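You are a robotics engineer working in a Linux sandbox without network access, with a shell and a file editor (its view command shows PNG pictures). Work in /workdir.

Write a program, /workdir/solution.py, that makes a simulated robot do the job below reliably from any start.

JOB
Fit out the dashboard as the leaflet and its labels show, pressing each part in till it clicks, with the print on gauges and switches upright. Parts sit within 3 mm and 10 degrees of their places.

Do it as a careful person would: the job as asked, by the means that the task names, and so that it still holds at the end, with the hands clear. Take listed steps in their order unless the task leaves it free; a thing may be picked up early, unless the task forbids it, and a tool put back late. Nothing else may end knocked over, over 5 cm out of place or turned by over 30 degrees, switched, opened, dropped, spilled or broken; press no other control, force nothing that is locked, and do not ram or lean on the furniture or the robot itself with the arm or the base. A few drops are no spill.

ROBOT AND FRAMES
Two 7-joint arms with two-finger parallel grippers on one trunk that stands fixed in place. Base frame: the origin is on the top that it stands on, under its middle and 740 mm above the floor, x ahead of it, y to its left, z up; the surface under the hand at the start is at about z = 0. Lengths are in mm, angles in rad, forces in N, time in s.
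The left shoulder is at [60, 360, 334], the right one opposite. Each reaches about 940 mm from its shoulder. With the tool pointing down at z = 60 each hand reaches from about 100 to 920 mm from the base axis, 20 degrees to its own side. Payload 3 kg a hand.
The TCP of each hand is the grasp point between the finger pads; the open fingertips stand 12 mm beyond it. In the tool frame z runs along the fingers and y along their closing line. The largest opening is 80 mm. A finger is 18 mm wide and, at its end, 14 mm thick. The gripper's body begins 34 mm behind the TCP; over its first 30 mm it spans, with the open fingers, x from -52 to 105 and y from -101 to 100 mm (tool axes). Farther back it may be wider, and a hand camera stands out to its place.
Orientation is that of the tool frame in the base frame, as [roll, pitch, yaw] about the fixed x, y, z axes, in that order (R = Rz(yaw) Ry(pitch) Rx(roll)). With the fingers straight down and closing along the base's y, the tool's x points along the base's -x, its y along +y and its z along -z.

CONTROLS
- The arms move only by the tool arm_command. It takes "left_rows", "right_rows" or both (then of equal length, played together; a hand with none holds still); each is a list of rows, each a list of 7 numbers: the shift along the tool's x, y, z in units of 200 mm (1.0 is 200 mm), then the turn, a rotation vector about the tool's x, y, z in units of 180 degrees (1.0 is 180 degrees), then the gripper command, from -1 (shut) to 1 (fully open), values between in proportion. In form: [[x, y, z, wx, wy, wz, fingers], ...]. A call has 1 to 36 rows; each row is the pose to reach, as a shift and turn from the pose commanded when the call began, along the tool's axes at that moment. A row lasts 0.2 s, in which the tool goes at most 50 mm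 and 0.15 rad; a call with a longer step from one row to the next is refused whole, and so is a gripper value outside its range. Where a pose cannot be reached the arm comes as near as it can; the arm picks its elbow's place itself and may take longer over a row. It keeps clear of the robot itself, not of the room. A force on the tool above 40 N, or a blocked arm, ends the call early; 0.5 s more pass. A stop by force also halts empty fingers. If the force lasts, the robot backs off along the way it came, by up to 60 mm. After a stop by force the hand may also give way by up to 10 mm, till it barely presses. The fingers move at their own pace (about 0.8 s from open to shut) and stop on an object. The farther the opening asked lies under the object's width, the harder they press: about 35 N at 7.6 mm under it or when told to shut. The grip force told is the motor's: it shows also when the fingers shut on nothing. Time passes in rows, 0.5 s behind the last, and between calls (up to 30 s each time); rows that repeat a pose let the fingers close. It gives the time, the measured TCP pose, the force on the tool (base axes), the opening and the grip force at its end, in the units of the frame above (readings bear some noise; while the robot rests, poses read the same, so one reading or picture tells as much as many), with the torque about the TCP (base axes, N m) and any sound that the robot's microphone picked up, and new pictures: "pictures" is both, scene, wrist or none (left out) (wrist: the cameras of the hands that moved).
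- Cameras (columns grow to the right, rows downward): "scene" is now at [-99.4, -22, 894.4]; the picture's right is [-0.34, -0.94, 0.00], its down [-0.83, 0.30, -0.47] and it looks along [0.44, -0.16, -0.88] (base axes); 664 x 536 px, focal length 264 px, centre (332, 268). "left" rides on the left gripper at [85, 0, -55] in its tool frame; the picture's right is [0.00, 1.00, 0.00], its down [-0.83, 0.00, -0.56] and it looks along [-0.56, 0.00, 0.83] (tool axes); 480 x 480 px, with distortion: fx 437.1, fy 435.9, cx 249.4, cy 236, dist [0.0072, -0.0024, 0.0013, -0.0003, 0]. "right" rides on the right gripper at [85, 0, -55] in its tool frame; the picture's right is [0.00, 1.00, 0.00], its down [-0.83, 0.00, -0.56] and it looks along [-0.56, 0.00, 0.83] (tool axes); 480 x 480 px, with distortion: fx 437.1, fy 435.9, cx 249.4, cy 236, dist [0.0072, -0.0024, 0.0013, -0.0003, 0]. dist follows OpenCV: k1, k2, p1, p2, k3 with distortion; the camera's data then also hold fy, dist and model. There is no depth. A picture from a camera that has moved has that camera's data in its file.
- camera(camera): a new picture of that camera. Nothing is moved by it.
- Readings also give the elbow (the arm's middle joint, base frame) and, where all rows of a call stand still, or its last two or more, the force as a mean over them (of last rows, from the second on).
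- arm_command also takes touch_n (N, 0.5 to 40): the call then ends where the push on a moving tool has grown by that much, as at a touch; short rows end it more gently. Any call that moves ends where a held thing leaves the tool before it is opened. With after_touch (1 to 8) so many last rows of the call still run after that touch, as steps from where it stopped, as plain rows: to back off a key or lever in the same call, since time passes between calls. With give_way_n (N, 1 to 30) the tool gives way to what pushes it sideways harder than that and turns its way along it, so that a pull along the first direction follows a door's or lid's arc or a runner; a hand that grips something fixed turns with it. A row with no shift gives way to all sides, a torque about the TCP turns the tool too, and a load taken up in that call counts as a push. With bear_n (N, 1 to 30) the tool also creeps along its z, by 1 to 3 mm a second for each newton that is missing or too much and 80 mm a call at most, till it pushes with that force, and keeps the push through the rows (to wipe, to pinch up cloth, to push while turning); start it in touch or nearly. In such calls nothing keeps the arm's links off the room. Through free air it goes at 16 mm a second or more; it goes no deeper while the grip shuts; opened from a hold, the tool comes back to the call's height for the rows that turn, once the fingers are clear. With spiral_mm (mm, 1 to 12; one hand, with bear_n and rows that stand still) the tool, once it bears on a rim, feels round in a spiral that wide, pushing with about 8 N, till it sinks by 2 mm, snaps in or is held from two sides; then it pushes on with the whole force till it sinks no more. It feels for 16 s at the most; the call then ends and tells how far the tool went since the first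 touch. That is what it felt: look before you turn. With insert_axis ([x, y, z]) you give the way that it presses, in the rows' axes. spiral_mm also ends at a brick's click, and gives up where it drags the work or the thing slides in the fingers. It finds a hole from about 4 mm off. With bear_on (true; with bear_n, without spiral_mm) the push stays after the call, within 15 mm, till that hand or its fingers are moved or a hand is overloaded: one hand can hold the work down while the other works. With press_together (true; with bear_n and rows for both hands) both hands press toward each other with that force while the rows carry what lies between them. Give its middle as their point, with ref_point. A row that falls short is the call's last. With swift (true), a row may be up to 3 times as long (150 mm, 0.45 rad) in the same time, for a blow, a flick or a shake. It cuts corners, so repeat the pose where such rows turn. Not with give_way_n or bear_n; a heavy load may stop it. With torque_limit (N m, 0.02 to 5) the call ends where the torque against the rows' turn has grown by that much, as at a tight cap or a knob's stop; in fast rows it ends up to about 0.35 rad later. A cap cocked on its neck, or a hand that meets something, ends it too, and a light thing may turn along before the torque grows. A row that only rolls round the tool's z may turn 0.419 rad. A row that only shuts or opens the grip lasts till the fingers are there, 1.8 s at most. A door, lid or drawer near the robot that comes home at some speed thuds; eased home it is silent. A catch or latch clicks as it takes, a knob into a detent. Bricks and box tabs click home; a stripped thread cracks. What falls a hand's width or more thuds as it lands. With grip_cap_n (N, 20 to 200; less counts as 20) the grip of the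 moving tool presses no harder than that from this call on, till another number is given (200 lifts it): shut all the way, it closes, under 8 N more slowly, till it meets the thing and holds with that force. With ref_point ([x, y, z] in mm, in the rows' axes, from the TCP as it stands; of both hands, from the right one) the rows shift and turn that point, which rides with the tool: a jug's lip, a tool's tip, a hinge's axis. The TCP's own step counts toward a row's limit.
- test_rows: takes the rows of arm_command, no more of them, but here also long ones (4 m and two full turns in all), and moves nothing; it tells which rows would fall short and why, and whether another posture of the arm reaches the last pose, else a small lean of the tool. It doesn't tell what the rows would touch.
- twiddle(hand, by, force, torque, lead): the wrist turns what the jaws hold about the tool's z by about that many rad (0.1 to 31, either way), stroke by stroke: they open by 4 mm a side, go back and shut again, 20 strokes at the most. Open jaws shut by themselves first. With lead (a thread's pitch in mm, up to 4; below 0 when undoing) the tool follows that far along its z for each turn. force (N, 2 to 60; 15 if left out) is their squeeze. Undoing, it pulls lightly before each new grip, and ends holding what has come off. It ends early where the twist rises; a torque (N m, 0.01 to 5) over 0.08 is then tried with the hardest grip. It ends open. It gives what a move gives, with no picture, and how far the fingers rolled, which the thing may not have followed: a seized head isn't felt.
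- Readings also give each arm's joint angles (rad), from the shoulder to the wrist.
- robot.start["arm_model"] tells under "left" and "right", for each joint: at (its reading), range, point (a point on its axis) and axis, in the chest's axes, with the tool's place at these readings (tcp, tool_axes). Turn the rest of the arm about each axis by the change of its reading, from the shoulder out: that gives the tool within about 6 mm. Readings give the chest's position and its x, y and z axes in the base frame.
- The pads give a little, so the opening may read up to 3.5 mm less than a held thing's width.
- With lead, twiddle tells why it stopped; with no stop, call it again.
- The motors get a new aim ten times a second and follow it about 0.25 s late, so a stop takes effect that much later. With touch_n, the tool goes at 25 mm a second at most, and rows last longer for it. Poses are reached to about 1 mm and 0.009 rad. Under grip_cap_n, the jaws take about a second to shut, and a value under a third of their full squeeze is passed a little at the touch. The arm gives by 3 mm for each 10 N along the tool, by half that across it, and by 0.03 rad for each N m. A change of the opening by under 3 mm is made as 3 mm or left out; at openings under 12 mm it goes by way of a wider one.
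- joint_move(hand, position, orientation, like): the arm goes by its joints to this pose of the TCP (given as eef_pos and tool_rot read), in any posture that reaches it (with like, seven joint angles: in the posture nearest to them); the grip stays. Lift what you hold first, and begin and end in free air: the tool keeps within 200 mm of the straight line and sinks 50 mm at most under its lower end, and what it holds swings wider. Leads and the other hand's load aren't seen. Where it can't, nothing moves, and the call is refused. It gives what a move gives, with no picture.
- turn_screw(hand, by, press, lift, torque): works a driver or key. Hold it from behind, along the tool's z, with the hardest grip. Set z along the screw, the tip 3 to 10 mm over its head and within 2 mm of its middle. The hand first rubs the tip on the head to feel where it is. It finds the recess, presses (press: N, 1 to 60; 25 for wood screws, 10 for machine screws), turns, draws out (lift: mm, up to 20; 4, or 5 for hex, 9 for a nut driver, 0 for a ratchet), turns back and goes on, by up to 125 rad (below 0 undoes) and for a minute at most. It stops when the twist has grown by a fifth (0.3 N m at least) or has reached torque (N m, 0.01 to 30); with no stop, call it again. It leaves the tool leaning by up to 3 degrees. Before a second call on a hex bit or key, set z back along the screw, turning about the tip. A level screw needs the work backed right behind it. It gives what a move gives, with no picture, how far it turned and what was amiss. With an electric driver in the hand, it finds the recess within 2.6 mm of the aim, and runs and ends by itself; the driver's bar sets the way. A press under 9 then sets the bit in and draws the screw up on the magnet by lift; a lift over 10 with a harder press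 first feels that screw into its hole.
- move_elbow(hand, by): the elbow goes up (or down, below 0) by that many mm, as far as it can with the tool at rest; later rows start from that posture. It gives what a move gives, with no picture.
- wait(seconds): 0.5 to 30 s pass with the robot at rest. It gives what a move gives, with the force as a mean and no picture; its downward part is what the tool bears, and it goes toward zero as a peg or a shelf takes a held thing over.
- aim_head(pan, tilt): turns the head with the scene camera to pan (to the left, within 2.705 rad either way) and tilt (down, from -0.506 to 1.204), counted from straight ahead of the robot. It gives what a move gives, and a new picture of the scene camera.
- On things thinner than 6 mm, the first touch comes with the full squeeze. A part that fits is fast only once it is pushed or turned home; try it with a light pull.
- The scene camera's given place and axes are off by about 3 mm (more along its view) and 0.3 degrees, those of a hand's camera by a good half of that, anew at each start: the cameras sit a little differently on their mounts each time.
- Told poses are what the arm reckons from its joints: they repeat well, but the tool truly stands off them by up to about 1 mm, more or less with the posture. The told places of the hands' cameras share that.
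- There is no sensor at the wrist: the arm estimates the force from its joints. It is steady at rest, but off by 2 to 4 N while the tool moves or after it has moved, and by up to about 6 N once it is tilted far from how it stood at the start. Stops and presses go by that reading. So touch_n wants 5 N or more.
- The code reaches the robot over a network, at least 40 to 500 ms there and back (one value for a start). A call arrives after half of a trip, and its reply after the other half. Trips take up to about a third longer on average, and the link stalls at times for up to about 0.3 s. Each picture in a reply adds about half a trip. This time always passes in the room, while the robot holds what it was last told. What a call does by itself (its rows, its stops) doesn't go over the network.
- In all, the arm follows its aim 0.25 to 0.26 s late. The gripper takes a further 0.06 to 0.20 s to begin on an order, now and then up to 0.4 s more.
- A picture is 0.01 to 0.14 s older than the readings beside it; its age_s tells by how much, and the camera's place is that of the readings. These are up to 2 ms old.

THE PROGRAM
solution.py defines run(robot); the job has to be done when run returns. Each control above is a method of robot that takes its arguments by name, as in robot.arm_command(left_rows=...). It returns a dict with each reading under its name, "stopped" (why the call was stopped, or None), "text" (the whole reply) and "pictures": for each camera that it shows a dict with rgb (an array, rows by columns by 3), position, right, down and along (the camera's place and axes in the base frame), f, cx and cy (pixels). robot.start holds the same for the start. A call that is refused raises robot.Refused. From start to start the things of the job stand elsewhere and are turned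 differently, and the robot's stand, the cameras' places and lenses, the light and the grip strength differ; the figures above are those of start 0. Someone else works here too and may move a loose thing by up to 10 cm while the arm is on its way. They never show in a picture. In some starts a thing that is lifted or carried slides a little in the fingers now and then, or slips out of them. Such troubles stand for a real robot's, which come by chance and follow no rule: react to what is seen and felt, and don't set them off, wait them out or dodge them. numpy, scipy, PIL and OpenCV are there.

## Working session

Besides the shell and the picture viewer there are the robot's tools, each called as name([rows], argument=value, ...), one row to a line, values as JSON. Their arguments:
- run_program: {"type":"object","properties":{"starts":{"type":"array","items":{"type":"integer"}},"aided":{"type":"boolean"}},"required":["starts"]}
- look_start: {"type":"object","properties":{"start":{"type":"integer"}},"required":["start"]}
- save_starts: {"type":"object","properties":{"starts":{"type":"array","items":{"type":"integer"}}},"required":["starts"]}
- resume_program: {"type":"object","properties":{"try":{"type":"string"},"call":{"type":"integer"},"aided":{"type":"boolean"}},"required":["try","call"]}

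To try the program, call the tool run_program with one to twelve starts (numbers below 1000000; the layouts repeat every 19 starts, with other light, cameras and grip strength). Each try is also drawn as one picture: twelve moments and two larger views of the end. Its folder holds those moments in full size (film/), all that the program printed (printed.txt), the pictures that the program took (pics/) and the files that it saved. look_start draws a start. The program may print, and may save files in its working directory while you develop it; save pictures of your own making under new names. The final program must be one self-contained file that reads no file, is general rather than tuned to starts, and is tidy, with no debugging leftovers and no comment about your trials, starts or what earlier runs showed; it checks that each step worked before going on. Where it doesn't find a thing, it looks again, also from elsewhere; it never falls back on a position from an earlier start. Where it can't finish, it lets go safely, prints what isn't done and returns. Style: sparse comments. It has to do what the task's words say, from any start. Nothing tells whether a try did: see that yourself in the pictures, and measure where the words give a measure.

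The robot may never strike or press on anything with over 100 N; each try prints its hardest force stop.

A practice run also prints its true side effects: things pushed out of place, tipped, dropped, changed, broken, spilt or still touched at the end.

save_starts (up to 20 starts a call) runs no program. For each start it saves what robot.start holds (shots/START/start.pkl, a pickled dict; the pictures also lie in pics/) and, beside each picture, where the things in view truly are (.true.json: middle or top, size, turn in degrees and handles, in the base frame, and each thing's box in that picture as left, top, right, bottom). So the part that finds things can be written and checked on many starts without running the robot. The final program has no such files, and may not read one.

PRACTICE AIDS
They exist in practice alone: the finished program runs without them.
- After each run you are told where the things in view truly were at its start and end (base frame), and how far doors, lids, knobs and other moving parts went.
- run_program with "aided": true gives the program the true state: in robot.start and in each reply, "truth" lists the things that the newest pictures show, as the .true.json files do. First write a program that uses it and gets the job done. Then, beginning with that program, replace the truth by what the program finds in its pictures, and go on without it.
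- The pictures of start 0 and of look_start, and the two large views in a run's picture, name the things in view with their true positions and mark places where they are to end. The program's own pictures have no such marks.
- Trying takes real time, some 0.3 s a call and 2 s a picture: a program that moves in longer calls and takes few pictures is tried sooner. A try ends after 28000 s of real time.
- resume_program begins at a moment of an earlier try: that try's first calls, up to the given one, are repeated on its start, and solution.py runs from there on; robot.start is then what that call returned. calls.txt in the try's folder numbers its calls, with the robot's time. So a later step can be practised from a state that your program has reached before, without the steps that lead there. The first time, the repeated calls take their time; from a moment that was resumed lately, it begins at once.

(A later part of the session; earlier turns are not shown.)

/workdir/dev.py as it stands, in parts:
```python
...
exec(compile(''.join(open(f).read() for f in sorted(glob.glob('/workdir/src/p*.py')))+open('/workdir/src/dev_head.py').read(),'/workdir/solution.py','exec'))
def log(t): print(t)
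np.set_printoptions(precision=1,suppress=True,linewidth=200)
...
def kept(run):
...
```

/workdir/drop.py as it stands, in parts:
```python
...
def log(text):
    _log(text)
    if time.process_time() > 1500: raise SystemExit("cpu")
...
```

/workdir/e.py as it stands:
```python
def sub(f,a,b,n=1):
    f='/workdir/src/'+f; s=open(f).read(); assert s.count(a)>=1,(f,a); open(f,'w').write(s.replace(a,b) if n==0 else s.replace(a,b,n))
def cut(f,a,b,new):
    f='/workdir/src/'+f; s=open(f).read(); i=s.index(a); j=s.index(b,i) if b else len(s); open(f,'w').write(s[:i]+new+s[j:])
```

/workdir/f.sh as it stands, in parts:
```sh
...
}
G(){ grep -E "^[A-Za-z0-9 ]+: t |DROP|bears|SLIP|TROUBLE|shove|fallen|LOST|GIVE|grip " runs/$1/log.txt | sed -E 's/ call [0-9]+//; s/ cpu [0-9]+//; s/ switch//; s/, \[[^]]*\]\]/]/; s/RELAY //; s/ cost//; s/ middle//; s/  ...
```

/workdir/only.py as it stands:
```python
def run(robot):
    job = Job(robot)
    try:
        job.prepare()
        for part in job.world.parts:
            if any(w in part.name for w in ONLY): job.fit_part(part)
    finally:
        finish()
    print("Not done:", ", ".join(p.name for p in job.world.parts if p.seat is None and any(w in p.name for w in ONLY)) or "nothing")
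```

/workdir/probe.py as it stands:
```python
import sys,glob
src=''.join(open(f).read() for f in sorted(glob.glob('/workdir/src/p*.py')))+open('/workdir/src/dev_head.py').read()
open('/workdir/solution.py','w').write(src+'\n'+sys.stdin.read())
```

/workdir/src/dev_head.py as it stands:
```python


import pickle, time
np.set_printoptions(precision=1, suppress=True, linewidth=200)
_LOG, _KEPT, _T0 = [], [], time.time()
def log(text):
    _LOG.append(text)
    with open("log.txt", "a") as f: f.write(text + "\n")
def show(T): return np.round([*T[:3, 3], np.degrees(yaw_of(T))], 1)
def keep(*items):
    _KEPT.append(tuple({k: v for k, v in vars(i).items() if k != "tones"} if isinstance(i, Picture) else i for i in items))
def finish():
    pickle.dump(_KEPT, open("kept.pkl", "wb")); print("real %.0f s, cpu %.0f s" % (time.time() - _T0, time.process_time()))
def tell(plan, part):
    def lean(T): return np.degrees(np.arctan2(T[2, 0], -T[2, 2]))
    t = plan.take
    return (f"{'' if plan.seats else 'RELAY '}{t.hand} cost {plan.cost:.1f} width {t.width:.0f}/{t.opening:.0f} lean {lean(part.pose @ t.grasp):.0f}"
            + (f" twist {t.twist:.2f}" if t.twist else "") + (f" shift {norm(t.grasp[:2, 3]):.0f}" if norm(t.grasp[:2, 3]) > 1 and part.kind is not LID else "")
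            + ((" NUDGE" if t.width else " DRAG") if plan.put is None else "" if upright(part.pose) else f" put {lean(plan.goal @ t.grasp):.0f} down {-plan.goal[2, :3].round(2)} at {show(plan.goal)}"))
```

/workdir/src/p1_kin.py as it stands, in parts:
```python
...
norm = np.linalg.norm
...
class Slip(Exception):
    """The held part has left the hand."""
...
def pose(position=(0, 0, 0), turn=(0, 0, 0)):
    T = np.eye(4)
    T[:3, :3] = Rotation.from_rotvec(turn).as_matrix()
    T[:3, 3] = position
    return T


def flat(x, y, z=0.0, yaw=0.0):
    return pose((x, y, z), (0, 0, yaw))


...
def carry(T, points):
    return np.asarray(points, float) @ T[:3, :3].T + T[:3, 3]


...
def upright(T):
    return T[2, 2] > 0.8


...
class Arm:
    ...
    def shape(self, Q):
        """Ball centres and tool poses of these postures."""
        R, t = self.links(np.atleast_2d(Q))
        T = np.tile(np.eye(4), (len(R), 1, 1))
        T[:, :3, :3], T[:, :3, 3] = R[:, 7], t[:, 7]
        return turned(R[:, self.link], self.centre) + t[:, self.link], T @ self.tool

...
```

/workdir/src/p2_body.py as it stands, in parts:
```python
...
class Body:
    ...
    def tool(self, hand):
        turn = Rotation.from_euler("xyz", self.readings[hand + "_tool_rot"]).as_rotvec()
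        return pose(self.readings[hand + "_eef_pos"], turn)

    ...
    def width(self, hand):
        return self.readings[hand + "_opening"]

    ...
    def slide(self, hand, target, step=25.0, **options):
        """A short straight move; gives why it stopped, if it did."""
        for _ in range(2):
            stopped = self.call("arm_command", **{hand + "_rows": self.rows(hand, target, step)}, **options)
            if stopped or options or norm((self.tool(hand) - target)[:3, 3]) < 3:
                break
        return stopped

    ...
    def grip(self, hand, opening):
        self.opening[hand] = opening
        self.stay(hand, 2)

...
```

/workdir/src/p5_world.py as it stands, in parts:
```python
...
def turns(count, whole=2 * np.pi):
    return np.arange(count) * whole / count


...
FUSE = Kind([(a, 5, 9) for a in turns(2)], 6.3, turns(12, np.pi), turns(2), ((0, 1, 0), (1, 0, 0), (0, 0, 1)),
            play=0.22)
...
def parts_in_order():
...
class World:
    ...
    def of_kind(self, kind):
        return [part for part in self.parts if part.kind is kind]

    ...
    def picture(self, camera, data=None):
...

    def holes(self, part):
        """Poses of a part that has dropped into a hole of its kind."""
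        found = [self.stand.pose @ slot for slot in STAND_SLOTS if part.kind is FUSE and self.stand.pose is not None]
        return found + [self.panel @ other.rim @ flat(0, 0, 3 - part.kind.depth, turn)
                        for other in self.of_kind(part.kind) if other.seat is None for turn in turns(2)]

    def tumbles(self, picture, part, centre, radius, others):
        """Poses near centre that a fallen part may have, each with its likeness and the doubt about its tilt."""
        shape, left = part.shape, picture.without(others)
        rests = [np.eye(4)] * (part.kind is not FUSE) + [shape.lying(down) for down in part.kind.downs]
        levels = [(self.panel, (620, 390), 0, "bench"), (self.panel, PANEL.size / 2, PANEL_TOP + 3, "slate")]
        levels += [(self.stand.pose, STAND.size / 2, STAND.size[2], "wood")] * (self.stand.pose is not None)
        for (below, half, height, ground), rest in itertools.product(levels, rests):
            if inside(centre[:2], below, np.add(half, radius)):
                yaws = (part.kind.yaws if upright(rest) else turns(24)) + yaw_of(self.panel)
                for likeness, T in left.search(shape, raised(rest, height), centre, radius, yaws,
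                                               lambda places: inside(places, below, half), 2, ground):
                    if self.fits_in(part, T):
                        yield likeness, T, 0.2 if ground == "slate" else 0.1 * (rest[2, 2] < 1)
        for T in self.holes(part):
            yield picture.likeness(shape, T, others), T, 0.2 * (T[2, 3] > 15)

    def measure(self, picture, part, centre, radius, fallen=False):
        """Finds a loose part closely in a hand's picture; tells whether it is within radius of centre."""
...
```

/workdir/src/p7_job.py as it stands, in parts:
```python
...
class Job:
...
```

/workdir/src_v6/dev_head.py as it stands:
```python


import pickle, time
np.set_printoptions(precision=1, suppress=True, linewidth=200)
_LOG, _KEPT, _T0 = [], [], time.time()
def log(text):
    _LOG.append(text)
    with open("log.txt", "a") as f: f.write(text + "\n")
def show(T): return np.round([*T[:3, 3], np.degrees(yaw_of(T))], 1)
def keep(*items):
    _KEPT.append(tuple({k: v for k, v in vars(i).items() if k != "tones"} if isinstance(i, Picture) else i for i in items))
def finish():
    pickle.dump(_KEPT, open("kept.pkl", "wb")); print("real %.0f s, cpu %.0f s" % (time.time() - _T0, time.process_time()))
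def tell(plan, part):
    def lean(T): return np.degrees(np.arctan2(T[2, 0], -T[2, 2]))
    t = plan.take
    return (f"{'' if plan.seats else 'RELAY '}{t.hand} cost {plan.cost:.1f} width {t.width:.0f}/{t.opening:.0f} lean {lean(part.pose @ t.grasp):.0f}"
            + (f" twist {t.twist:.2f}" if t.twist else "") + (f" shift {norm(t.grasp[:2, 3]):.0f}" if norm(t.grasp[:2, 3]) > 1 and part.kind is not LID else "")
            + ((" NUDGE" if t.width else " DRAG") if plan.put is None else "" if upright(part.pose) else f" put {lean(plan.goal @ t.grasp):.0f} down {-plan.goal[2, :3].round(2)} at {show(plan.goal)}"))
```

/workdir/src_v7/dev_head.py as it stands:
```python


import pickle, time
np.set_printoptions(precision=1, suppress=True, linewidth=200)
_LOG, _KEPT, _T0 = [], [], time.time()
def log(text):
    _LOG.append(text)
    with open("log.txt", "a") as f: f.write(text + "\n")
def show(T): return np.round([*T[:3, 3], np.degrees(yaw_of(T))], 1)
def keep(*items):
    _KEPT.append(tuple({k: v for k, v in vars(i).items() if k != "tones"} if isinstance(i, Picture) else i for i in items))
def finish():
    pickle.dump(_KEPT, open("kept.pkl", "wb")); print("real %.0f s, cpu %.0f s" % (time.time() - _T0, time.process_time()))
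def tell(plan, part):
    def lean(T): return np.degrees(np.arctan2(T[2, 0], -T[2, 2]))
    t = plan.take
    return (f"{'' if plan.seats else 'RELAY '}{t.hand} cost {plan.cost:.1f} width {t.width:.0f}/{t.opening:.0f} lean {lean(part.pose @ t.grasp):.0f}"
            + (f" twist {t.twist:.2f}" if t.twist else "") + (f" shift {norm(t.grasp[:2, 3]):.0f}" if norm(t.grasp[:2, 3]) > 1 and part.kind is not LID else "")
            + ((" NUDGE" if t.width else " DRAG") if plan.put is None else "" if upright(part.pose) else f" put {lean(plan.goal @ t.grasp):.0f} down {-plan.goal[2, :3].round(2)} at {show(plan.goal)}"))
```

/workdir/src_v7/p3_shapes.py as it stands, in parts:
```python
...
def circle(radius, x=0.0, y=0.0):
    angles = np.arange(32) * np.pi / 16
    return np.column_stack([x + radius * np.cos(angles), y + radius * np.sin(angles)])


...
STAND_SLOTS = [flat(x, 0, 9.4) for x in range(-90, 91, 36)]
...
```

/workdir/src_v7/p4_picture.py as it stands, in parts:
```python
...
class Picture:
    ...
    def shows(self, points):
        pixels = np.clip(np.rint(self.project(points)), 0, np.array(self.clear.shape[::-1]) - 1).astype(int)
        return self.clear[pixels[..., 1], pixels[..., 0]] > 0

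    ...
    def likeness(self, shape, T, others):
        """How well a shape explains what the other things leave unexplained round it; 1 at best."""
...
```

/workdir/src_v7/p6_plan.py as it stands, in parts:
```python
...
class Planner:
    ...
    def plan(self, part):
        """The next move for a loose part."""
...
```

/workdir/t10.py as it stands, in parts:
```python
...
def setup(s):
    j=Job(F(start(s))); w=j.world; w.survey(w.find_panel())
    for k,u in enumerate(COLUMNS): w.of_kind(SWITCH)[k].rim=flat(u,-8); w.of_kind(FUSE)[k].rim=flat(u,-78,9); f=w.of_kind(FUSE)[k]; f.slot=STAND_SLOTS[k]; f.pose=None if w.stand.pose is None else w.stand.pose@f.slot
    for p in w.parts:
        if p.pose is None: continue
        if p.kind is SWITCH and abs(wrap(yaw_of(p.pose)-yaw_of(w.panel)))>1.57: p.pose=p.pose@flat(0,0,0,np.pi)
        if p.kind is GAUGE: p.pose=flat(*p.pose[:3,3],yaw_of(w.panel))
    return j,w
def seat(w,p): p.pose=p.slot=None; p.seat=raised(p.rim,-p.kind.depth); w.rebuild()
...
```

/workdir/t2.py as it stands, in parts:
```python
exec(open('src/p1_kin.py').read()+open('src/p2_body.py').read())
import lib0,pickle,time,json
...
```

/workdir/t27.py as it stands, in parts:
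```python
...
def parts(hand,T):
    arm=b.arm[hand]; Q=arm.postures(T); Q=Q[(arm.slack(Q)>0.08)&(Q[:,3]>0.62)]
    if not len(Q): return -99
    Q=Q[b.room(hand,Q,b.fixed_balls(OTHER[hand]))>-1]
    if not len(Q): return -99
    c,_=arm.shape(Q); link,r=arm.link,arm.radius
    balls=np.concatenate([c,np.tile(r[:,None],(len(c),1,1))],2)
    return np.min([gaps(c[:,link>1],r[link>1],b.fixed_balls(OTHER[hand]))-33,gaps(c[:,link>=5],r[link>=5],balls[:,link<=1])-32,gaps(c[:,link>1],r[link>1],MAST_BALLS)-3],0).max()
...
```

```bash
cd /workdir; cat > ed_.py <<'E'
from e import *
cut('p5_world.py','    def holes(self, part):','    def tumbles(','''    def holes(self, part):
        """Poses of a part that has dropped into a hole of its kind, in groups of which one at most is true."""
        kind, stand = part.kind, self.stand.pose
        rims = [self.panel @ other.rim for other in self.of_kind(kind) if other.seat is None]
        cocked = [pose(turn=(*way, 0)) @ flat(0, 0, -0.3 * kind.depth) for way in circle(0.33)[::4]]
        found = [[stand @ slot] for slot in STAND_SLOTS if kind is FUSE and stand is not None]
        for rim, turn in itertools.product(rims, turns(2 if len(kind.yaws) > 1 else 1)):
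            found += [[rim @ flat(0, 0, 3 - kind.depth, turn)], [rim @ flat(0, 0, 0, turn) @ T for T in cocked]]
        return found

''')
sub('p5_world.py','''        for T in self.holes(part):
            yield picture.likeness(shape, T, others), T, 0.2 * (T[2, 3] > 15)
''','''        for group in self.holes(part):
            if picture.shows(group[0][:3, 3]):
                yield max(((picture.likeness(shape, T, others), T, 0.2 * (T[2, 3] > 15)) for T in group),
                          key=lambda one: one[0])
''')
E
python ed_.py; grep ^panel runs/053_start59/log.txt
cat > t42.py <<'E'
from t10 import *
j,w=setup(2)
K=kept('053_start59'); w.panel=[k for k in K if k[0]=='panel'][0][3]
seat(w,w.parts[0]); p=w.parts[1]
for k in [k for k in K if k[0]=='none' and k[1]==p.name][:2]:
    p.pose=None; p.last=k[3]; p.sure=True; p.fell=True; pic=k[2]
    sight=pic.axes[2]*pic.origin[2]/-pic.axes[2,2]; t=time.time()
    import builtins
    ok=w.measure(pic,p,pic.origin+sight,0.6*norm(sight),True); print(ok,time.time()-t)
    if ok:
        print(carry(p.pose,p.shape.middle),p.pose[2,:3].round(2)); plan=j.planner.plan(p); print(plan and tell(plan,p))
E
sed -i 's/^def log(t): print(t)/def log(t): print(t)\ndef keep(*a): pass/' dev.py; python t42.py | cut -c1-150
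```

```text
panel [ 448.6 -300.7   45.8  -45. ]
    guess VOLTS gauge like 0.90 found 0.92 at [ 475.9 -244.7   39.5  -42.3] down [-0.5  0.4 -0.8]
    guess VOLTS gauge like 0.71 found 0.52 at [ 478.3 -228.3   19.4  -62.4] down [-0.3  0.1 -0.9]
    guess VOLTS gauge like 0.80 found 0.46 at [ 473.5 -236.6   89.5  161.6] down [-0.  -0.1  1. ]
  see VOLTS gauge merit 1.37 at [ 475.9 -244.7   39.5  -42.3] down [-0.5  0.4 -0.8] 
True 4.485638380050659
[ 476.2 -231.9   54.9] [ 0.5 -0.4  0.8]
[]
    guess VOLTS gauge like 0.91 found 0.93 at [ 476.  -242.6   39.4  -41.5] down [-0.5  0.4 -0.8]
    guess VOLTS gauge like 0.71 found 0.47 at [ 474.6 -226.8   22.8  -38.1] down [-0.2  0.2 -1. ]
    guess VOLTS gauge like 0.72 found 0.44 at [ 482.3 -226.6   71.9  -45.2] down [-0.  0. -1.]
  see VOLTS gauge merit 1.39 at [ 476.  -242.6   39.4  -41.5] down [-0.5  0.4 -0.8] 
True 4.332937479019165
[ 476.2 -230.    54.9] [ 0.5 -0.4  0.8]
[]
```

```bash
cd /workdir; cat > ed_.py <<'E'
from e import *
sub('p1_kin.py','return T[2, 2] > 0.8','return T[2, 2] > 0.72')
sub('p5_world.py','''        cocked = [pose(turn=(*way, 0)) @ flat(0, 0, -0.3 * kind.depth) for way in circle(0.33)[::4]]
''','''        cocked = [pose(turn=(*way, 0)) @ flat(0, 0, -0.3 * kind.depth)
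                  for tilt in (0.25, 0.55) for way in circle(tilt)[::4]]
''')
E
python ed_.py; python t42.py | cut -c1-150 | grep -v guess; grep -n "upright(" src/*.py | wc -l
cat > cock.py <<'E'
def _drop(self, part, where):
    if where != 2 or part.name in _DONE: return
    _DONE.append(part.name); b = self.body; rnd = np.random.default_rng(len(_DONE) + int(b.readings["time_s"] * 10))
    a = rnd.uniform(0, 6.3); r = rnd.uniform(2, 0.25 * part.shape.size[0] + 2)
    T = b.tool(self.hand)
    b.slide(self.hand, flat(r * np.cos(a), r * np.sin(a), -rnd.uniform(0, 30)) @ T @ pose(turn=(rnd.normal(0, .03), rnd.normal(0, .1), 0)))
    log(f"DROP {part.name}")
    b.load[self.hand] = []
    b.grip(self.hand, b.width(self.hand) + 8)
    raise Slip()
class _All:
    def get(self, name): return 2
_DONE = []; Job.drops = _All()
E
(cat drop.py cock.py only.py; echo 'ONLY=("FUEL","VOLTS","TRIM","outlet","stop")') | python probe.py
```

```text
  see VOLTS gauge merit 1.39 at [ 476.1 -244.7   39.2  -44.3] 
True 5.216357707977295
[ 476.3 -231.9   54.6] [ 0.5 -0.4  0.8]
right cost 4.4 width 58/74 lean 39
  see VOLTS gauge merit 1.38 at [ 476.3 -242.7   39.7  -43.9] 
True 4.7448344230651855
[ 476.4 -230.    55.2] [ 0.5 -0.4  0.8]
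right cost 4.5 width 58/74 lean 39
19
```

run_program(starts=[59,62,65,66], aided=true)

```text
start 59: the program crashed; ended at 41 s after 18 calls; force stops 0; side effects: dash fuel is still touched; picture: runs/054_start59/film.png
truly, at the start (base frame, mm): fuel gauge middle [127.0, -1.0, 20.0], turned -11.0 degrees; volt gauge middle [329.0, -74.0, 20.0], turned -46.0 degrees; trim gauge middle [290.0, 54.0, 20.0], turned -53.0 degrees; rocker switch middle [303.0, -148.0, 18.0], turned -33.0 degrees; blade fuse middle [592.0, -630.0, 19.0], turned -38.0 degrees; rocker switch middle [205.0, -353.0, 18.0], turned -6.0 degrees; blade fuse middle [677.0, -697.0, 19.0], turned -38.0 degrees; rocker switch middle [222.0, -80.0, 18.0], turned -42.0 degrees; blade fuse middle [536.0, -586.0, 19.0], turned -38.0 degrees; rocker switch middle [156.0, -239.0, 18.0], turned -52.0 degrees; blade fuse middle [649.0, -675.0, 19.0], turned -38.0 degrees; rocker switch middle [230.0, 11.0, 18.0], turned -53.0 degrees; blade fuse middle [564.0, -608.0, 19.0], turned -38.0 degrees; rocker switch middle [165.0, -160.0, 18.0], turned -41.0 degrees; blade fuse middle [621.0, -653.0, 19.0], turned -38.0 degrees; fuse cover middle [704.0, -549.0, 13.0], turned -48.0 degrees
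truly, at the end (base frame, mm): fuel gauge middle [424.0, -184.0, 111.0], turned -44.0 degrees; volt gauge middle [329.0, -74.0, 20.0], turned -46.0 degrees; trim gauge middle [290.0, 54.0, 20.0], turned -53.0 degrees; rocker switch middle [303.0, -148.0, 18.0], turned -33.0 degrees; rocker switch middle [205.0, -353.0, 18.0], turned -6.0 degrees; rocker switch middle [222.0, -80.0, 18.0], turned -42.0 degrees; rocker switch middle [156.0, -239.0, 18.0], turned -52.0 degrees; rocker switch middle [230.0, 11.0, 18.0], turned -53.0 degrees; rocker switch middle [165.0, -160.0, 18.0], turned -41.0 degrees; fuse cover middle [704.0, -549.0, 13.0], turned -48.0 degrees; outlet cap middle [583.0, -430.0, 9.0], turned -46.0 degrees; panel leaflet middle [602.0, -78.0, 133.0], turned -34.0 degrees
real 60 s, cpu 19 s
Traceback (most recent call last):
  File "solution.py", line 1993, in run
    if any(w in part.name for w in ONLY): job.fit_part(part)
                                          ~~~~~~~~~~~~^^^^^^
  File "solution.py", line 1868, in fit_part
    self.bring(part)
    ~~~~~~~~~~^^^^^^
  File "solution.py", line 1857, in bring
    (self.insert if plan.seats else self.set_down)(part, plan.put, plan.goal)
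    ~~~~~~~~~~~~~~~~~~~~~~~~~~~~~~~~~~~~~~~~~~~~~~^^^^^^^^^^^^^^^^^^^^^^^^^^^
  File "solution.py", line 1757, in insert
    seen = self.enter(part, way, rim, doubt)
  File "solution.py", line 1954, in enter
    self.body.approach(self.hand, way.postures); _drop(self, part, self.drops[part.name])
                                                                   ~~~~~~~~~~^^^^^^^^^^^
TypeError: '_All' object is not subscriptable

start 62: the program crashed; ended at 45 s after 19 calls; force stops 0; side effects: dash fuel is still touched; picture: runs/054_start62/film.png
truly, at the start (base frame, mm): fuel gauge middle [158.0, 50.0, 20.0], turned -55.0 degrees; volt gauge middle [393.0, -52.0, 20.0], turned -21.0 degrees; trim gauge middle [322.0, 64.0, 20.0], turned -48.0 degrees; rocker switch middle [327.0, -152.0, 18.0], turned -54.0 degrees; blade fuse middle [625.0, -556.0, 19.0], turned -44.0 degrees; rocker switch middle [251.0, -183.0, 18.0], turned -45.0 degrees; blade fuse middle [703.0, -631.0, 19.0], turned -44.0 degrees; rocker switch middle [286.0, -61.0, 18.0], turned -72.0 degrees; rocker switch middle [166.0, -165.0, 18.0], turned -41.0 degrees; blade fuse middle [677.0, -606.0, 19.0], turned -44.0 degrees; rocker switch middle [177.0, -33.0, 18.0], turned -26.0 degrees; rocker switch middle [205.0, -104.0, 18.0], turned -58.0 degrees; blade fuse middle [651.0, -581.0, 19.0], turned -44.0 degrees; fuse cover middle [684.0, -514.0, 13.0], turned -48.0 degrees; power outlet middle [689.0, -397.0, 22.0], turned -62.0 degrees; outlet cap middle [774.0, -478.0, 9.0], turned -41.0 degrees
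truly, at the end (base frame, mm): fuel gauge middle [424.0, -184.0, 112.0], turned -45.0 degrees; volt gauge middle [393.0, -52.0, 20.0], turned -21.0 degrees; trim gauge middle [322.0, 64.0, 20.0], turned -48.0 degrees; rocker switch middle [327.0, -152.0, 18.0], turned -54.0 degrees; rocker switch middle [251.0, -183.0, 18.0], turned -45.0 degrees; rocker switch middle [286.0, -61.0, 18.0], turned -72.0 degrees; rocker switch middle [166.0, -165.0, 18.0], turned -41.0 degrees; rocker switch middle [177.0, -33.0, 18.0], turned -26.0 degrees; rocker switch middle [205.0, -104.0, 18.0], turned -58.0 degrees; panel leaflet middle [765.0, -157.0, 133.0], turned -43.0 degrees
real 66 s, cpu 20 s
Traceback (most recent call last):
  File "solution.py", line 1993, in run
    if any(w in part.name for w in ONLY): job.fit_part(part)
                                          ~~~~~~~~~~~~^^^^^^
  File "solution.py", line 1868, in fit_part
    self.bring(part)
    ~~~~~~~~~~^^^^^^
  File "solution.py", line 1857, in bring
    (self.insert if plan.seats else self.set_down)(part, plan.put, plan.goal)
    ~~~~~~~~~~~~~~~~~~~~~~~~~~~~~~~~~~~~~~~~~~~~~~^^^^^^^^^^^^^^^^^^^^^^^^^^^
  File "solution.py", line 1757, in insert
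    seen = self.enter(part, way, rim, doubt)
  File "solution.py", line 1954, in enter
    self.body.approach(self.hand, way.postures); _drop(self, part, self.drops[part.name])
                                                                   ~~~~~~~~~~^^^^^^^^^^^
TypeError: '_All' object is not subscriptable

start 65: the program crashed; ended at 46 s after 20 calls; force stops 0; side effects: dash fuel is still touched; picture: runs/054_start65/film.png
truly, at the start (base frame, mm): fuel gauge middle [378.0, 54.0, 20.0], turned -16.0 degrees; volt gauge middle [466.0, -78.0, 20.0], turned -63.0 degrees; trim gauge middle [334.0, -66.0, 20.0], turned -54.0 degrees; rocker switch middle [280.0, -142.0, 18.0], turned -47.0 degrees; blade fuse middle [583.0, -620.0, 19.0], turned -29.0 degrees; rocker switch middle [242.0, -214.0, 18.0], turned -60.0 degrees; blade fuse middle [678.0, -672.0, 19.0], turned -29.0 degrees; rocker switch middle [291.0, -22.0, 18.0], turned -44.0 degrees; blade fuse middle [520.0, -585.0, 19.0], turned -29.0 degrees; rocker switch middle [116.0, -227.0, 18.0], turned -34.0 degrees; blade fuse middle [646.0, -654.0, 19.0], turned -29.0 degrees; rocker switch middle [235.0, 53.0, 18.0], turned -74.0 degrees; blade fuse middle [552.0, -603.0, 19.0], turned -29.0 degrees; rocker switch middle [149.0, -12.0, 18.0], turned -10.0 degrees; blade fuse middle [615.0, -637.0, 19.0], turned -29.0 degrees; fuse cover middle [674.0, -533.0, 13.0], turned -37.0 degrees
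truly, at the end (base frame, mm): fuel gauge middle [427.0, -182.0, 113.0], turned -45.0 degrees; volt gauge middle [466.0, -78.0, 20.0], turned -63.0 degrees; trim gauge middle [334.0, -66.0, 20.0], turned -54.0 degrees; rocker switch middle [280.0, -142.0, 18.0], turned -47.0 degrees; blade fuse middle [583.0, -620.0, 19.0], turned -29.0 degrees; rocker switch middle [242.0, -214.0, 18.0], turned -60.0 degrees; rocker switch middle [291.0, -22.0, 18.0], turned -44.0 degrees; blade fuse middle [520.0, -585.0, 19.0], turned -29.0 degrees; rocker switch middle [116.0, -227.0, 18.0], turned -34.0 degrees; rocker switch middle [235.0, 53.0, 18.0], turned -74.0 degrees; blade fuse middle [552.0, -603.0, 19.0], turned -29.0 degrees; rocker switch middle [149.0, -12.0, 18.0], turned -10.0 degrees; fuse cover middle [674.0, -533.0, 13.0], turned -37.0 degrees; power outlet middle [718.0, -380.0, 22.0], turned -80.0 degrees; outlet cap middle [658.0, -403.0, 9.0], turned -54.0 degrees; stop button middle [789.0, -426.0, 22.0], turned -63.0 degrees
real 63 s, cpu 18 s
Traceback (most recent call last):
  File "solution.py", line 1993, in run
    if any(w in part.name for w in ONLY): job.fit_part(part)
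                                          ~~~~~~~~~~~~^^^^^^
  File "solution.py", line 1868, in fit_part
    self.bring(part)
    ~~~~~~~~~~^^^^^^
  File "solution.py", line 1857, in bring
    (self.insert if plan.seats else self.set_down)(part, plan.put, plan.goal)
    ~~~~~~~~~~~~~~~~~~~~~~~~~~~~~~~~~~~~~~~~~~~~~~^^^^^^^^^^^^^^^^^^^^^^^^^^^
  File "solution.py", line 1757, in insert
    seen = self.enter(part, way, rim, doubt)
  File "solution.py", line 1954, in enter
    self.body.approach(self.hand, way.postures); _drop(self, part, self.drops[part.name])
                                                                   ~~~~~~~~~~^^^^^^^^^^^
TypeError: '_All' object is not subscriptable

start 66: the program crashed; ended at 36 s after 16 calls; force stops 0; side effects: dash fuel is still touched; picture: runs/054_start66/film.png
truly, at the start (base frame, mm): fuel gauge middle [115.0, 10.0, 20.0], turned -37.0 degrees; volt gauge middle [349.0, -86.0, 20.0], turned -45.0 degrees; trim gauge middle [304.0, 61.0, 20.0], turned -21.0 degrees; rocker switch middle [279.0, -133.0, 18.0], turned -81.0 degrees; rocker switch middle [196.0, -204.0, 18.0], turned -79.0 degrees; rocker switch middle [218.0, -88.0, 18.0], turned -45.0 degrees; rocker switch middle [165.0, -127.0, 18.0], turned -45.0 degrees; rocker switch middle [255.0, -10.0, 18.0], turned -32.0 degrees; rocker switch middle [102.0, -247.0, 18.0], turned -68.0 degrees; fuse cover middle [684.0, -578.0, 13.0], turned -74.0 degrees; power outlet middle [617.0, -428.0, 22.0], turned -62.0 degrees; outlet cap middle [763.0, -465.0, 9.0], turned -22.0 degrees; stop button middle [761.0, -374.0, 22.0], turned -44.0 degrees; panel leaflet middle [619.0, -68.0, 133.0], turned -28.0 degrees; fuse stand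 middle [532.0, -632.0, 8.0], turned -24.0 degrees
truly, at the end (base frame, mm): fuel gauge middle [424.0, -184.0, 112.0], turned -45.0 degrees; volt gauge middle [349.0, -86.0, 20.0], turned -45.0 degrees; trim gauge middle [304.0, 61.0, 20.0], turned -21.0 degrees; rocker switch middle [279.0, -133.0, 18.0], turned -81.0 degrees; rocker switch middle [196.0, -204.0, 18.0], turned -79.0 degrees; rocker switch middle [218.0, -88.0, 18.0], turned -45.0 degrees; rocker switch middle [165.0, -127.0, 18.0], turned -45.0 degrees; rocker switch middle [255.0, -10.0, 18.0], turned -32.0 degrees; rocker switch middle [102.0, -247.0, 18.0], turned -68.0 degrees; fuse cover middle [684.0, -578.0, 13.0], turned -74.0 degrees; power outlet middle [617.0, -428.0, 22.0], turned -62.0 degrees; panel leaflet middle [619.0, -68.0, 133.0], turned -28.0 degrees
real 54 s, cpu 18 s
Traceback (most recent call last):
  File "solution.py", line 1993, in run
    if any(w in part.name for w in ONLY): job.fit_part(part)
                                          ~~~~~~~~~~~~^^^^^^
  File "solution.py", line 1868, in fit_part
    self.bring(part)
    ~~~~~~~~~~^^^^^^
  File "solution.py", line 1857, in bring
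    (self.insert if plan.seats else self.set_down)(part, plan.put, plan.goal)
    ~~~~~~~~~~~~~~~~~~~~~~~~~~~~~~~~~~~~~~~~~~~~~~^^^^^^^^^^^^^^^^^^^^^^^^^^^
  File "solution.py", line 1757, in insert
    seen = self.enter(part, way, rim, doubt)
  File "solution.py", line 1954, in enter
    self.body.approach(self.hand, way.postures); _drop(self, part, self.drops[part.name])
                                                                   ~~~~~~~~~~^^^^^^^^^^^
TypeError: '_All' object is not subscriptable
```

```bash
cd /workdir; python - <<'E'
s=open('cock.py').read()
s=s[:s.index('class _All')]+'_DONE = []; Job.drops = {p.name: 2 for p in parts_in_order()}\n'
open('cock.py','w').write(s)
E
(cat drop.py cock.py only.py; echo 'ONLY=("FUEL","VOLTS","TRIM","outlet","stop")') | python probe.py
```

```text
(no output)
```

run_program(starts=[59,62,65,66], aided=true)

```text
start 59: the program ran to its end; ended at 2011 s after 944 calls; force stops 2, the hardest at 44 N; side effects: none; picture: runs/055_start59/film.png
truly, at the start (base frame, mm): fuel gauge middle [127.0, -1.0, 20.0], turned -11.0 degrees; volt gauge middle [329.0, -74.0, 20.0], turned -46.0 degrees; trim gauge middle [290.0, 54.0, 20.0], turned -53.0 degrees; rocker switch middle [303.0, -148.0, 18.0], turned -33.0 degrees; blade fuse middle [592.0, -630.0, 19.0], turned -38.0 degrees; rocker switch middle [205.0, -353.0, 18.0], turned -6.0 degrees; blade fuse middle [677.0, -697.0, 19.0], turned -38.0 degrees; rocker switch middle [222.0, -80.0, 18.0], turned -42.0 degrees; blade fuse middle [536.0, -586.0, 19.0], turned -38.0 degrees; rocker switch middle [156.0, -239.0, 18.0], turned -52.0 degrees; blade fuse middle [649.0, -675.0, 19.0], turned -38.0 degrees; rocker switch middle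 [230.0, 11.0, 18.0], turned -53.0 degrees; blade fuse middle [564.0, -608.0, 19.0], turned -38.0 degrees; rocker switch middle [165.0, -160.0, 18.0], turned -41.0 degrees; blade fuse middle [621.0, -653.0, 19.0], turned -38.0 degrees; fuse cover middle [704.0, -549.0, 13.0], turned -48.0 degrees
truly, at the end (base frame, mm): fuel gauge middle [425.0, -183.0, 36.0], turned -37.0 degrees; volt gauge middle [477.0, -235.0, 36.0], turned -42.0 degrees; trim gauge middle [528.0, -286.0, 36.0], turned -44.0 degrees; rocker switch middle [303.0, -148.0, 18.0], turned -33.0 degrees; rocker switch middle [205.0, -353.0, 18.0], turned -6.0 degrees; rocker switch middle [222.0, -80.0, 18.0], turned -42.0 degrees; blade fuse middle [530.0, -602.0, 19.0], turned -35.0 degrees; rocker switch middle [156.0, -239.0, 18.0], turned -52.0 degrees; rocker switch middle [230.0, 11.0, 18.0], turned -53.0 degrees; rocker switch middle [165.0, -160.0, 18.0], turned -41.0 degrees; fuse cover middle [704.0, -549.0, 13.0], turned -48.0 degrees; power outlet middle [578.0, -334.0, 33.0], turned -100.0 degrees; outlet cap middle [579.0, -334.0, 64.0], turned -15.0 degrees; stop button middle [529.0, -392.0, 42.0], turned 9.0 degrees; panel leaflet middle [602.0, -78.0, 133.0], turned -34.0 degrees; fuse stand middle [603.0, -653.0, 8.0], turned -35.0 degrees
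The FUEL gauge slipped out of the hand.
The VOLTS gauge slipped out of the hand.
The TRIM gauge slipped out of the hand.
The power outlet slipped out of the hand.
The stop button slipped out of the hand.
The outlet cap slipped out of the hand.
Trying again: the outlet cap did not click.
Trying again: the outlet cap did not click.
Trying again: the outlet cap did not click.
Trying again: the outlet cap did not click.
Trying again: the outlet cap did not click.
Trying again: the outlet cap did not click.
Trying again: the outlet cap did not click.
Trying again: the outlet cap did not click.
Trying again: the outlet cap did not click.
Trying again: the outlet cap did not click.
Trying again: the outlet cap did not click.
Trying again: the outlet cap did not click.
Trying again: the outlet cap did not click.
Trying again: the outlet cap did not click.
real 2523 s, cpu 690 s
Not done: outlet cap

start 62: the program ran to its end; ended at 1409 s after 543 calls; force stops 1, the hardest at 40 N; side effects: none; picture: runs/055_start62/film.png
truly, at the start (base frame, mm): fuel gauge middle [158.0, 50.0, 20.0], turned -55.0 degrees; volt gauge middle [393.0, -52.0, 20.0], turned -21.0 degrees; trim gauge middle [322.0, 64.0, 20.0], turned -48.0 degrees; rocker switch middle [327.0, -152.0, 18.0], turned -54.0 degrees; blade fuse middle [625.0, -556.0, 19.0], turned -44.0 degrees; rocker switch middle [251.0, -183.0, 18.0], turned -45.0 degrees; blade fuse middle [703.0, -631.0, 19.0], turned -44.0 degrees; rocker switch middle [286.0, -61.0, 18.0], turned -72.0 degrees; rocker switch middle [166.0, -165.0, 18.0], turned -41.0 degrees; blade fuse middle [677.0, -606.0, 19.0], turned -44.0 degrees; rocker switch middle [177.0, -33.0, 18.0], turned -26.0 degrees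; rocker switch middle [205.0, -104.0, 18.0], turned -58.0 degrees; blade fuse middle [651.0, -581.0, 19.0], turned -44.0 degrees; fuse cover middle [684.0, -514.0, 13.0], turned -48.0 degrees; power outlet middle [689.0, -397.0, 22.0], turned -62.0 degrees; outlet cap middle [774.0, -478.0, 9.0], turned -41.0 degrees
truly, at the end (base frame, mm): fuel gauge middle [425.0, -183.0, 36.0], turned -45.0 degrees; volt gauge middle [477.0, -235.0, 36.0], turned -49.0 degrees; trim gauge middle [528.0, -286.0, 36.0], turned -46.0 degrees; rocker switch middle [327.0, -152.0, 18.0], turned -54.0 degrees; rocker switch middle [251.0, -183.0, 18.0], turned -45.0 degrees; rocker switch middle [286.0, -61.0, 18.0], turned -72.0 degrees; blade fuse middle [573.0, -507.0, 19.0], turned -44.0 degrees; rocker switch middle [166.0, -165.0, 18.0], turned -41.0 degrees; rocker switch middle [177.0, -33.0, 18.0], turned -26.0 degrees; blade fuse middle [599.0, -532.0, 19.0], turned -44.0 degrees; rocker switch middle [205.0, -104.0, 18.0], turned -58.0 degrees; fuse cover middle [684.0, -514.0, 13.0], turned -48.0 degrees; power outlet middle [578.0, -334.0, 33.0], turned -129.0 degrees; outlet cap middle [578.0, -334.0, 57.0], turned -38.0 degrees; stop button middle [597.0, -467.0, 14.0], turned -2.0 degrees; panel leaflet middle [765.0, -157.0, 133.0], turned -43.0 degrees
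The FUEL gauge slipped out of the hand.
The VOLTS gauge slipped out of the hand.
Trying again: the fingers missed the TRIM gauge.
The TRIM gauge slipped out of the hand.
The power outlet slipped out of the hand.
The stop button slipped out of the hand.
Trying again: the stop button is out of reach.
Trying again: the stop button is out of reach.
Trying again: the stop button is out of reach.
Trying again: the stop button is out of reach.
Trying again: the stop button is out of reach.
Trying again: the stop button is out of reach.
Trying again: the stop button is out of reach.
Trying again: the stop button is out of reach.
Trying again: the stop button is out of reach.
Trying again: the stop button is out of reach.
Trying again: the stop button is out of reach.
Trying again: the stop button is out of reach.
Trying again: the stop button is out of reach.
Trying again: the stop button is out of reach.
The outlet cap slipped out of the hand.
real 1763 s, cpu 591 s
Not done: stop button

start 65: the program ran to its end; ended at 670 s after 341 calls; force stops 3, the hardest at 40 N; side effects: none; picture: runs/055_start65/film.png
truly, at the start (base frame, mm): fuel gauge middle [378.0, 54.0, 20.0], turned -16.0 degrees; volt gauge middle [466.0, -78.0, 20.0], turned -63.0 degrees; trim gauge middle [334.0, -66.0, 20.0], turned -54.0 degrees; rocker switch middle [280.0, -142.0, 18.0], turned -47.0 degrees; blade fuse middle [583.0, -620.0, 19.0], turned -29.0 degrees; rocker switch middle [242.0, -214.0, 18.0], turned -60.0 degrees; blade fuse middle [678.0, -672.0, 19.0], turned -29.0 degrees; rocker switch middle [291.0, -22.0, 18.0], turned -44.0 degrees; blade fuse middle [520.0, -585.0, 19.0], turned -29.0 degrees; rocker switch middle [116.0, -227.0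, 18.0], turned -34.0 degrees; blade fuse middle [646.0, -654.0, 19.0], turned -29.0 degrees; rocker switch middle [235.0, 53.0, 18.0], turned -74.0 degrees; blade fuse middle [552.0, -603.0, 19.0], turned -29.0 degrees; rocker switch middle [149.0, -12.0, 18.0], turned -10.0 degrees; blade fuse middle [615.0, -637.0, 19.0], turned -29.0 degrees; fuse cover middle [674.0, -533.0, 13.0], turned -37.0 degrees
truly, at the end (base frame, mm): fuel gauge middle [425.0, -183.0, 36.0], turned -48.0 degrees; volt gauge middle [477.0, -235.0, 36.0], turned -44.0 degrees; trim gauge middle [528.0, -286.0, 36.0], turned -45.0 degrees; rocker switch middle [280.0, -142.0, 18.0], turned -47.0 degrees; rocker switch middle [242.0, -214.0, 18.0], turned -60.0 degrees; rocker switch middle [291.0, -22.0, 18.0], turned -44.0 degrees; rocker switch middle [116.0, -227.0, 18.0], turned -34.0 degrees; rocker switch middle [235.0, 53.0, 18.0], turned -74.0 degrees; rocker switch middle [149.0, -12.0, 18.0], turned -10.0 degrees; fuse cover middle [674.0, -533.0, 13.0], turned -36.0 degrees; power outlet middle [578.0, -334.0, 33.0], turned 115.0 degrees; outlet cap middle [578.0, -334.0, 57.0], turned -73.0 degrees; stop button middle [529.0, -392.0, 42.0], turned -11.0 degrees; panel leaflet middle [699.0, -99.0, 133.0], turned -45.0 degrees; fuse stand middle [599.0, -628.0, 8.0], turned -29.0 degrees
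The FUEL gauge slipped out of the hand.
The VOLTS gauge slipped out of the hand.
The TRIM gauge slipped out of the hand.
The power outlet slipped out of the hand.
The stop button slipped out of the hand.
The outlet cap slipped out of the hand.
real 804 s, cpu 158 s
Not done: nothing

start 66: the program ran to its end; ended at 469 s after 264 calls; force stops 1, the hardest at 40 N; side effects: none; picture: runs/055_start66/film.png
truly, at the start (base frame, mm): fuel gauge middle [115.0, 10.0, 20.0], turned -37.0 degrees; volt gauge middle [349.0, -86.0, 20.0], turned -45.0 degrees; trim gauge middle [304.0, 61.0, 20.0], turned -21.0 degrees; rocker switch middle [279.0, -133.0, 18.0], turned -81.0 degrees; rocker switch middle [196.0, -204.0, 18.0], turned -79.0 degrees; rocker switch middle [218.0, -88.0, 18.0], turned -45.0 degrees; rocker switch middle [165.0, -127.0, 18.0], turned -45.0 degrees; rocker switch middle [255.0, -10.0, 18.0], turned -32.0 degrees; rocker switch middle [102.0, -247.0, 18.0], turned -68.0 degrees; fuse cover middle [684.0, -578.0, 13.0], turned -74.0 degrees; power outlet middle [617.0, -428.0, 22.0], turned -62.0 degrees; outlet cap middle [763.0, -465.0, 9.0], turned -22.0 degrees; stop button middle [761.0, -374.0, 22.0], turned -44.0 degrees; panel leaflet middle [619.0, -68.0, 133.0], turned -28.0 degrees; fuse stand middle [532.0, -632.0, 8.0], turned -24.0 degrees
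truly, at the end (base frame, mm): fuel gauge middle [425.0, -183.0, 36.0], turned -45.0 degrees; volt gauge middle [477.0, -235.0, 36.0], turned -45.0 degrees; trim gauge middle [528.0, -286.0, 36.0], turned -45.0 degrees; rocker switch middle [279.0, -133.0, 18.0], turned -81.0 degrees; rocker switch middle [196.0, -204.0, 18.0], turned -79.0 degrees; rocker switch middle [218.0, -88.0, 18.0], turned -45.0 degrees; blade fuse middle [450.0, -596.0, 19.0], turned -24.0 degrees; rocker switch middle [165.0, -127.0, 18.0], turned -45.0 degrees; rocker switch middle [255.0, -10.0, 18.0], turned -32.0 degrees; rocker switch middle [102.0, -247.0, 18.0], turned -68.0 degrees; fuse cover middle [684.0, -578.0, 13.0], turned -74.0 degrees; power outlet middle [578.0, -334.0, 33.0], turned -30.0 degrees; outlet cap middle [578.0, -334.0, 57.0], turned 59.0 degrees; stop button middle [529.0, -392.0, 42.0], turned 37.0 degrees; panel leaflet middle [619.0, -67.0, 133.0], turned -28.0 degrees; fuse stand middle [532.0, -632.0, 8.0], turned -24.0 degrees
The FUEL gauge slipped out of the hand.
The VOLTS gauge slipped out of the hand.
The TRIM gauge slipped out of the hand.
The power outlet slipped out of the hand.
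The stop button slipped out of the hand.
The outlet cap slipped out of the hand.
real 566 s, cpu 97 s
Not done: nothing
```

```bash
cd /workdir; for a in "59:outlet cap:14" "62:stop:26"; do IFS=: read s n c <<< "$a"; echo == $s; grep -A900 "DROP $n" runs/055_start$s/log.txt | grep -vE "guess|drift|unlike|fallen|refused|hand 0" | awk -v n="$n" '!/  see /||index($0,n)' | sed -E 's/ call [0-9]+//; s/ button//; s/outlet //; s/ +/ /g' | cut -c1-125 | uniq | head -$c; done; echo == FUEL; grep -A30 "DROP FUEL" runs/055_start59/log.txt | grep -vE "guess|fallen|  see [^F]" | sed -E 's/ +/ /g' | cut -c1-110 | head -8
```

```text
== 59
DROP cap
SLIP cap at [ 586. -336.1 90.6 -44.7]
 see cap merit 1.11 at [ 503.6 -452. 7.5 -48.4] down [ 0.8 0. -0.6] 
cap: t 787 RELAY right cost -6.9 width 0/7 lean -12 shift 20 DRAG
 shove 0.0 off [ 0.3 -0.1 0.1] by [ -0. -60.]
 bears [ 0.1 -0.2 -4.5] None
 shoved [ 0.2 0.4 -20.1] None
 see cap merit 1.17 at [ 550.2 -377.3 47.7 -41.7] 
cap: t 818 right cost 1.6 width 30/46 lean 10
 see cap merit 1.18 at [ 552. -375.2 46.9 -33.6] moved 2.8
cap: t 830 right cost 1.5 width 30/46 lean 2
 LOST cap at [ 552. -375.2 46.9 -33.6]
 see cap merit 0.95 at [ 468.9 -380.5 48.1 -47.1] 
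cap: t 848 right cost 1.7 width 30/46 lean 14
== 62
DROP stop
SLIP stop at [ 536.1 -387.2 89.3 134.8]
 see stop merit 1.35 at [ 597.3 -489.6 10.6 130.7] down [ 1. -0.1 -0.1] 
TROUBLE the stop is out of reach (call 478)
 see stop merit 1.36 at [ 597.6 -489.9 12.3 154.9] down [ 1. -0.1 -0.1] 
TROUBLE the stop is out of reach (call 480)
 see stop merit 1.38 at [ 601.4 -488.8 10.6 136.9] down [ 1. -0.1 -0.1] 
TROUBLE the stop is out of reach (call 482)
 see stop merit 1.33 at [ 600.9 -487.8 8.9 125.6] down [ 1. -0.1 -0.2] 
TROUBLE the stop is out of reach (call 484)
 see stop merit 1.36 at [ 601.4 -488.5 9.7 134.8] down [ 1. -0.1 -0.2] 
TROUBLE the stop is out of reach (call 486)
 see stop merit 1.38 at [ 597.9 -489.6 11.4 158.8] down [ 1. -0.1 -0.1] 
TROUBLE the stop is out of reach (call 488)
 see stop merit 1.35 at [ 601.5 -487.7 9. 134.6] down [ 1. -0.1 -0.2] 
TROUBLE the stop is out of reach (call 490)
 see stop merit 1.37 at [ 601.5 -488.6 9. 135.3] down [ 1. -0.1 -0.2] 
TROUBLE the stop is out of reach (call 492)
 see stop merit 1.36 at [ 597.7 -489.7 10.8 158.6] down [ 1. -0.1 -0.1] 
TROUBLE the stop is out of reach (call 494)
 see stop merit 1.35 at [ 601.2 -487.3 8.6 136.5] down [ 1. -0.1 -0.1] 
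TROUBLE the stop is out of reach (call 496)
 see stop merit 1.34 at [ 599.9 -486. 8. 135.9] down [ 1. -0.1 -0.2] 
TROUBLE the stop is out of reach (call 498)
 see stop merit 1.40 at [ 601.5 -488.2 8.2 138.6] down [ 1. -0.1 -0.2] 
TROUBLE the stop is out of reach (call 500)
== FUEL
DROP FUEL gauge
SLIP FUEL gauge at [ 430. -195.6 66.7 -44.5] call 20
 see FUEL gauge merit 1.35 at [ 430.1 -189.1 41.7 -36.4] 
FUEL gauge: t 48 call 24 left cost 4.4 width 58/74 lean -34
 see FUEL gauge merit 1.17 at [ 428.6 -186.7 42. -37.5] moved 2.9
 grip 56.8 of 58.0 off [0. 0.1 0.4] 
 hand 0.50 [ 1.1 -0.6 1.9] [-0.2 -1. 0. ] slid 0.63 [-0.6 -0.4 2.6] [-1.3 -3.6 0. ] width 56.8
 needle 0.6
```

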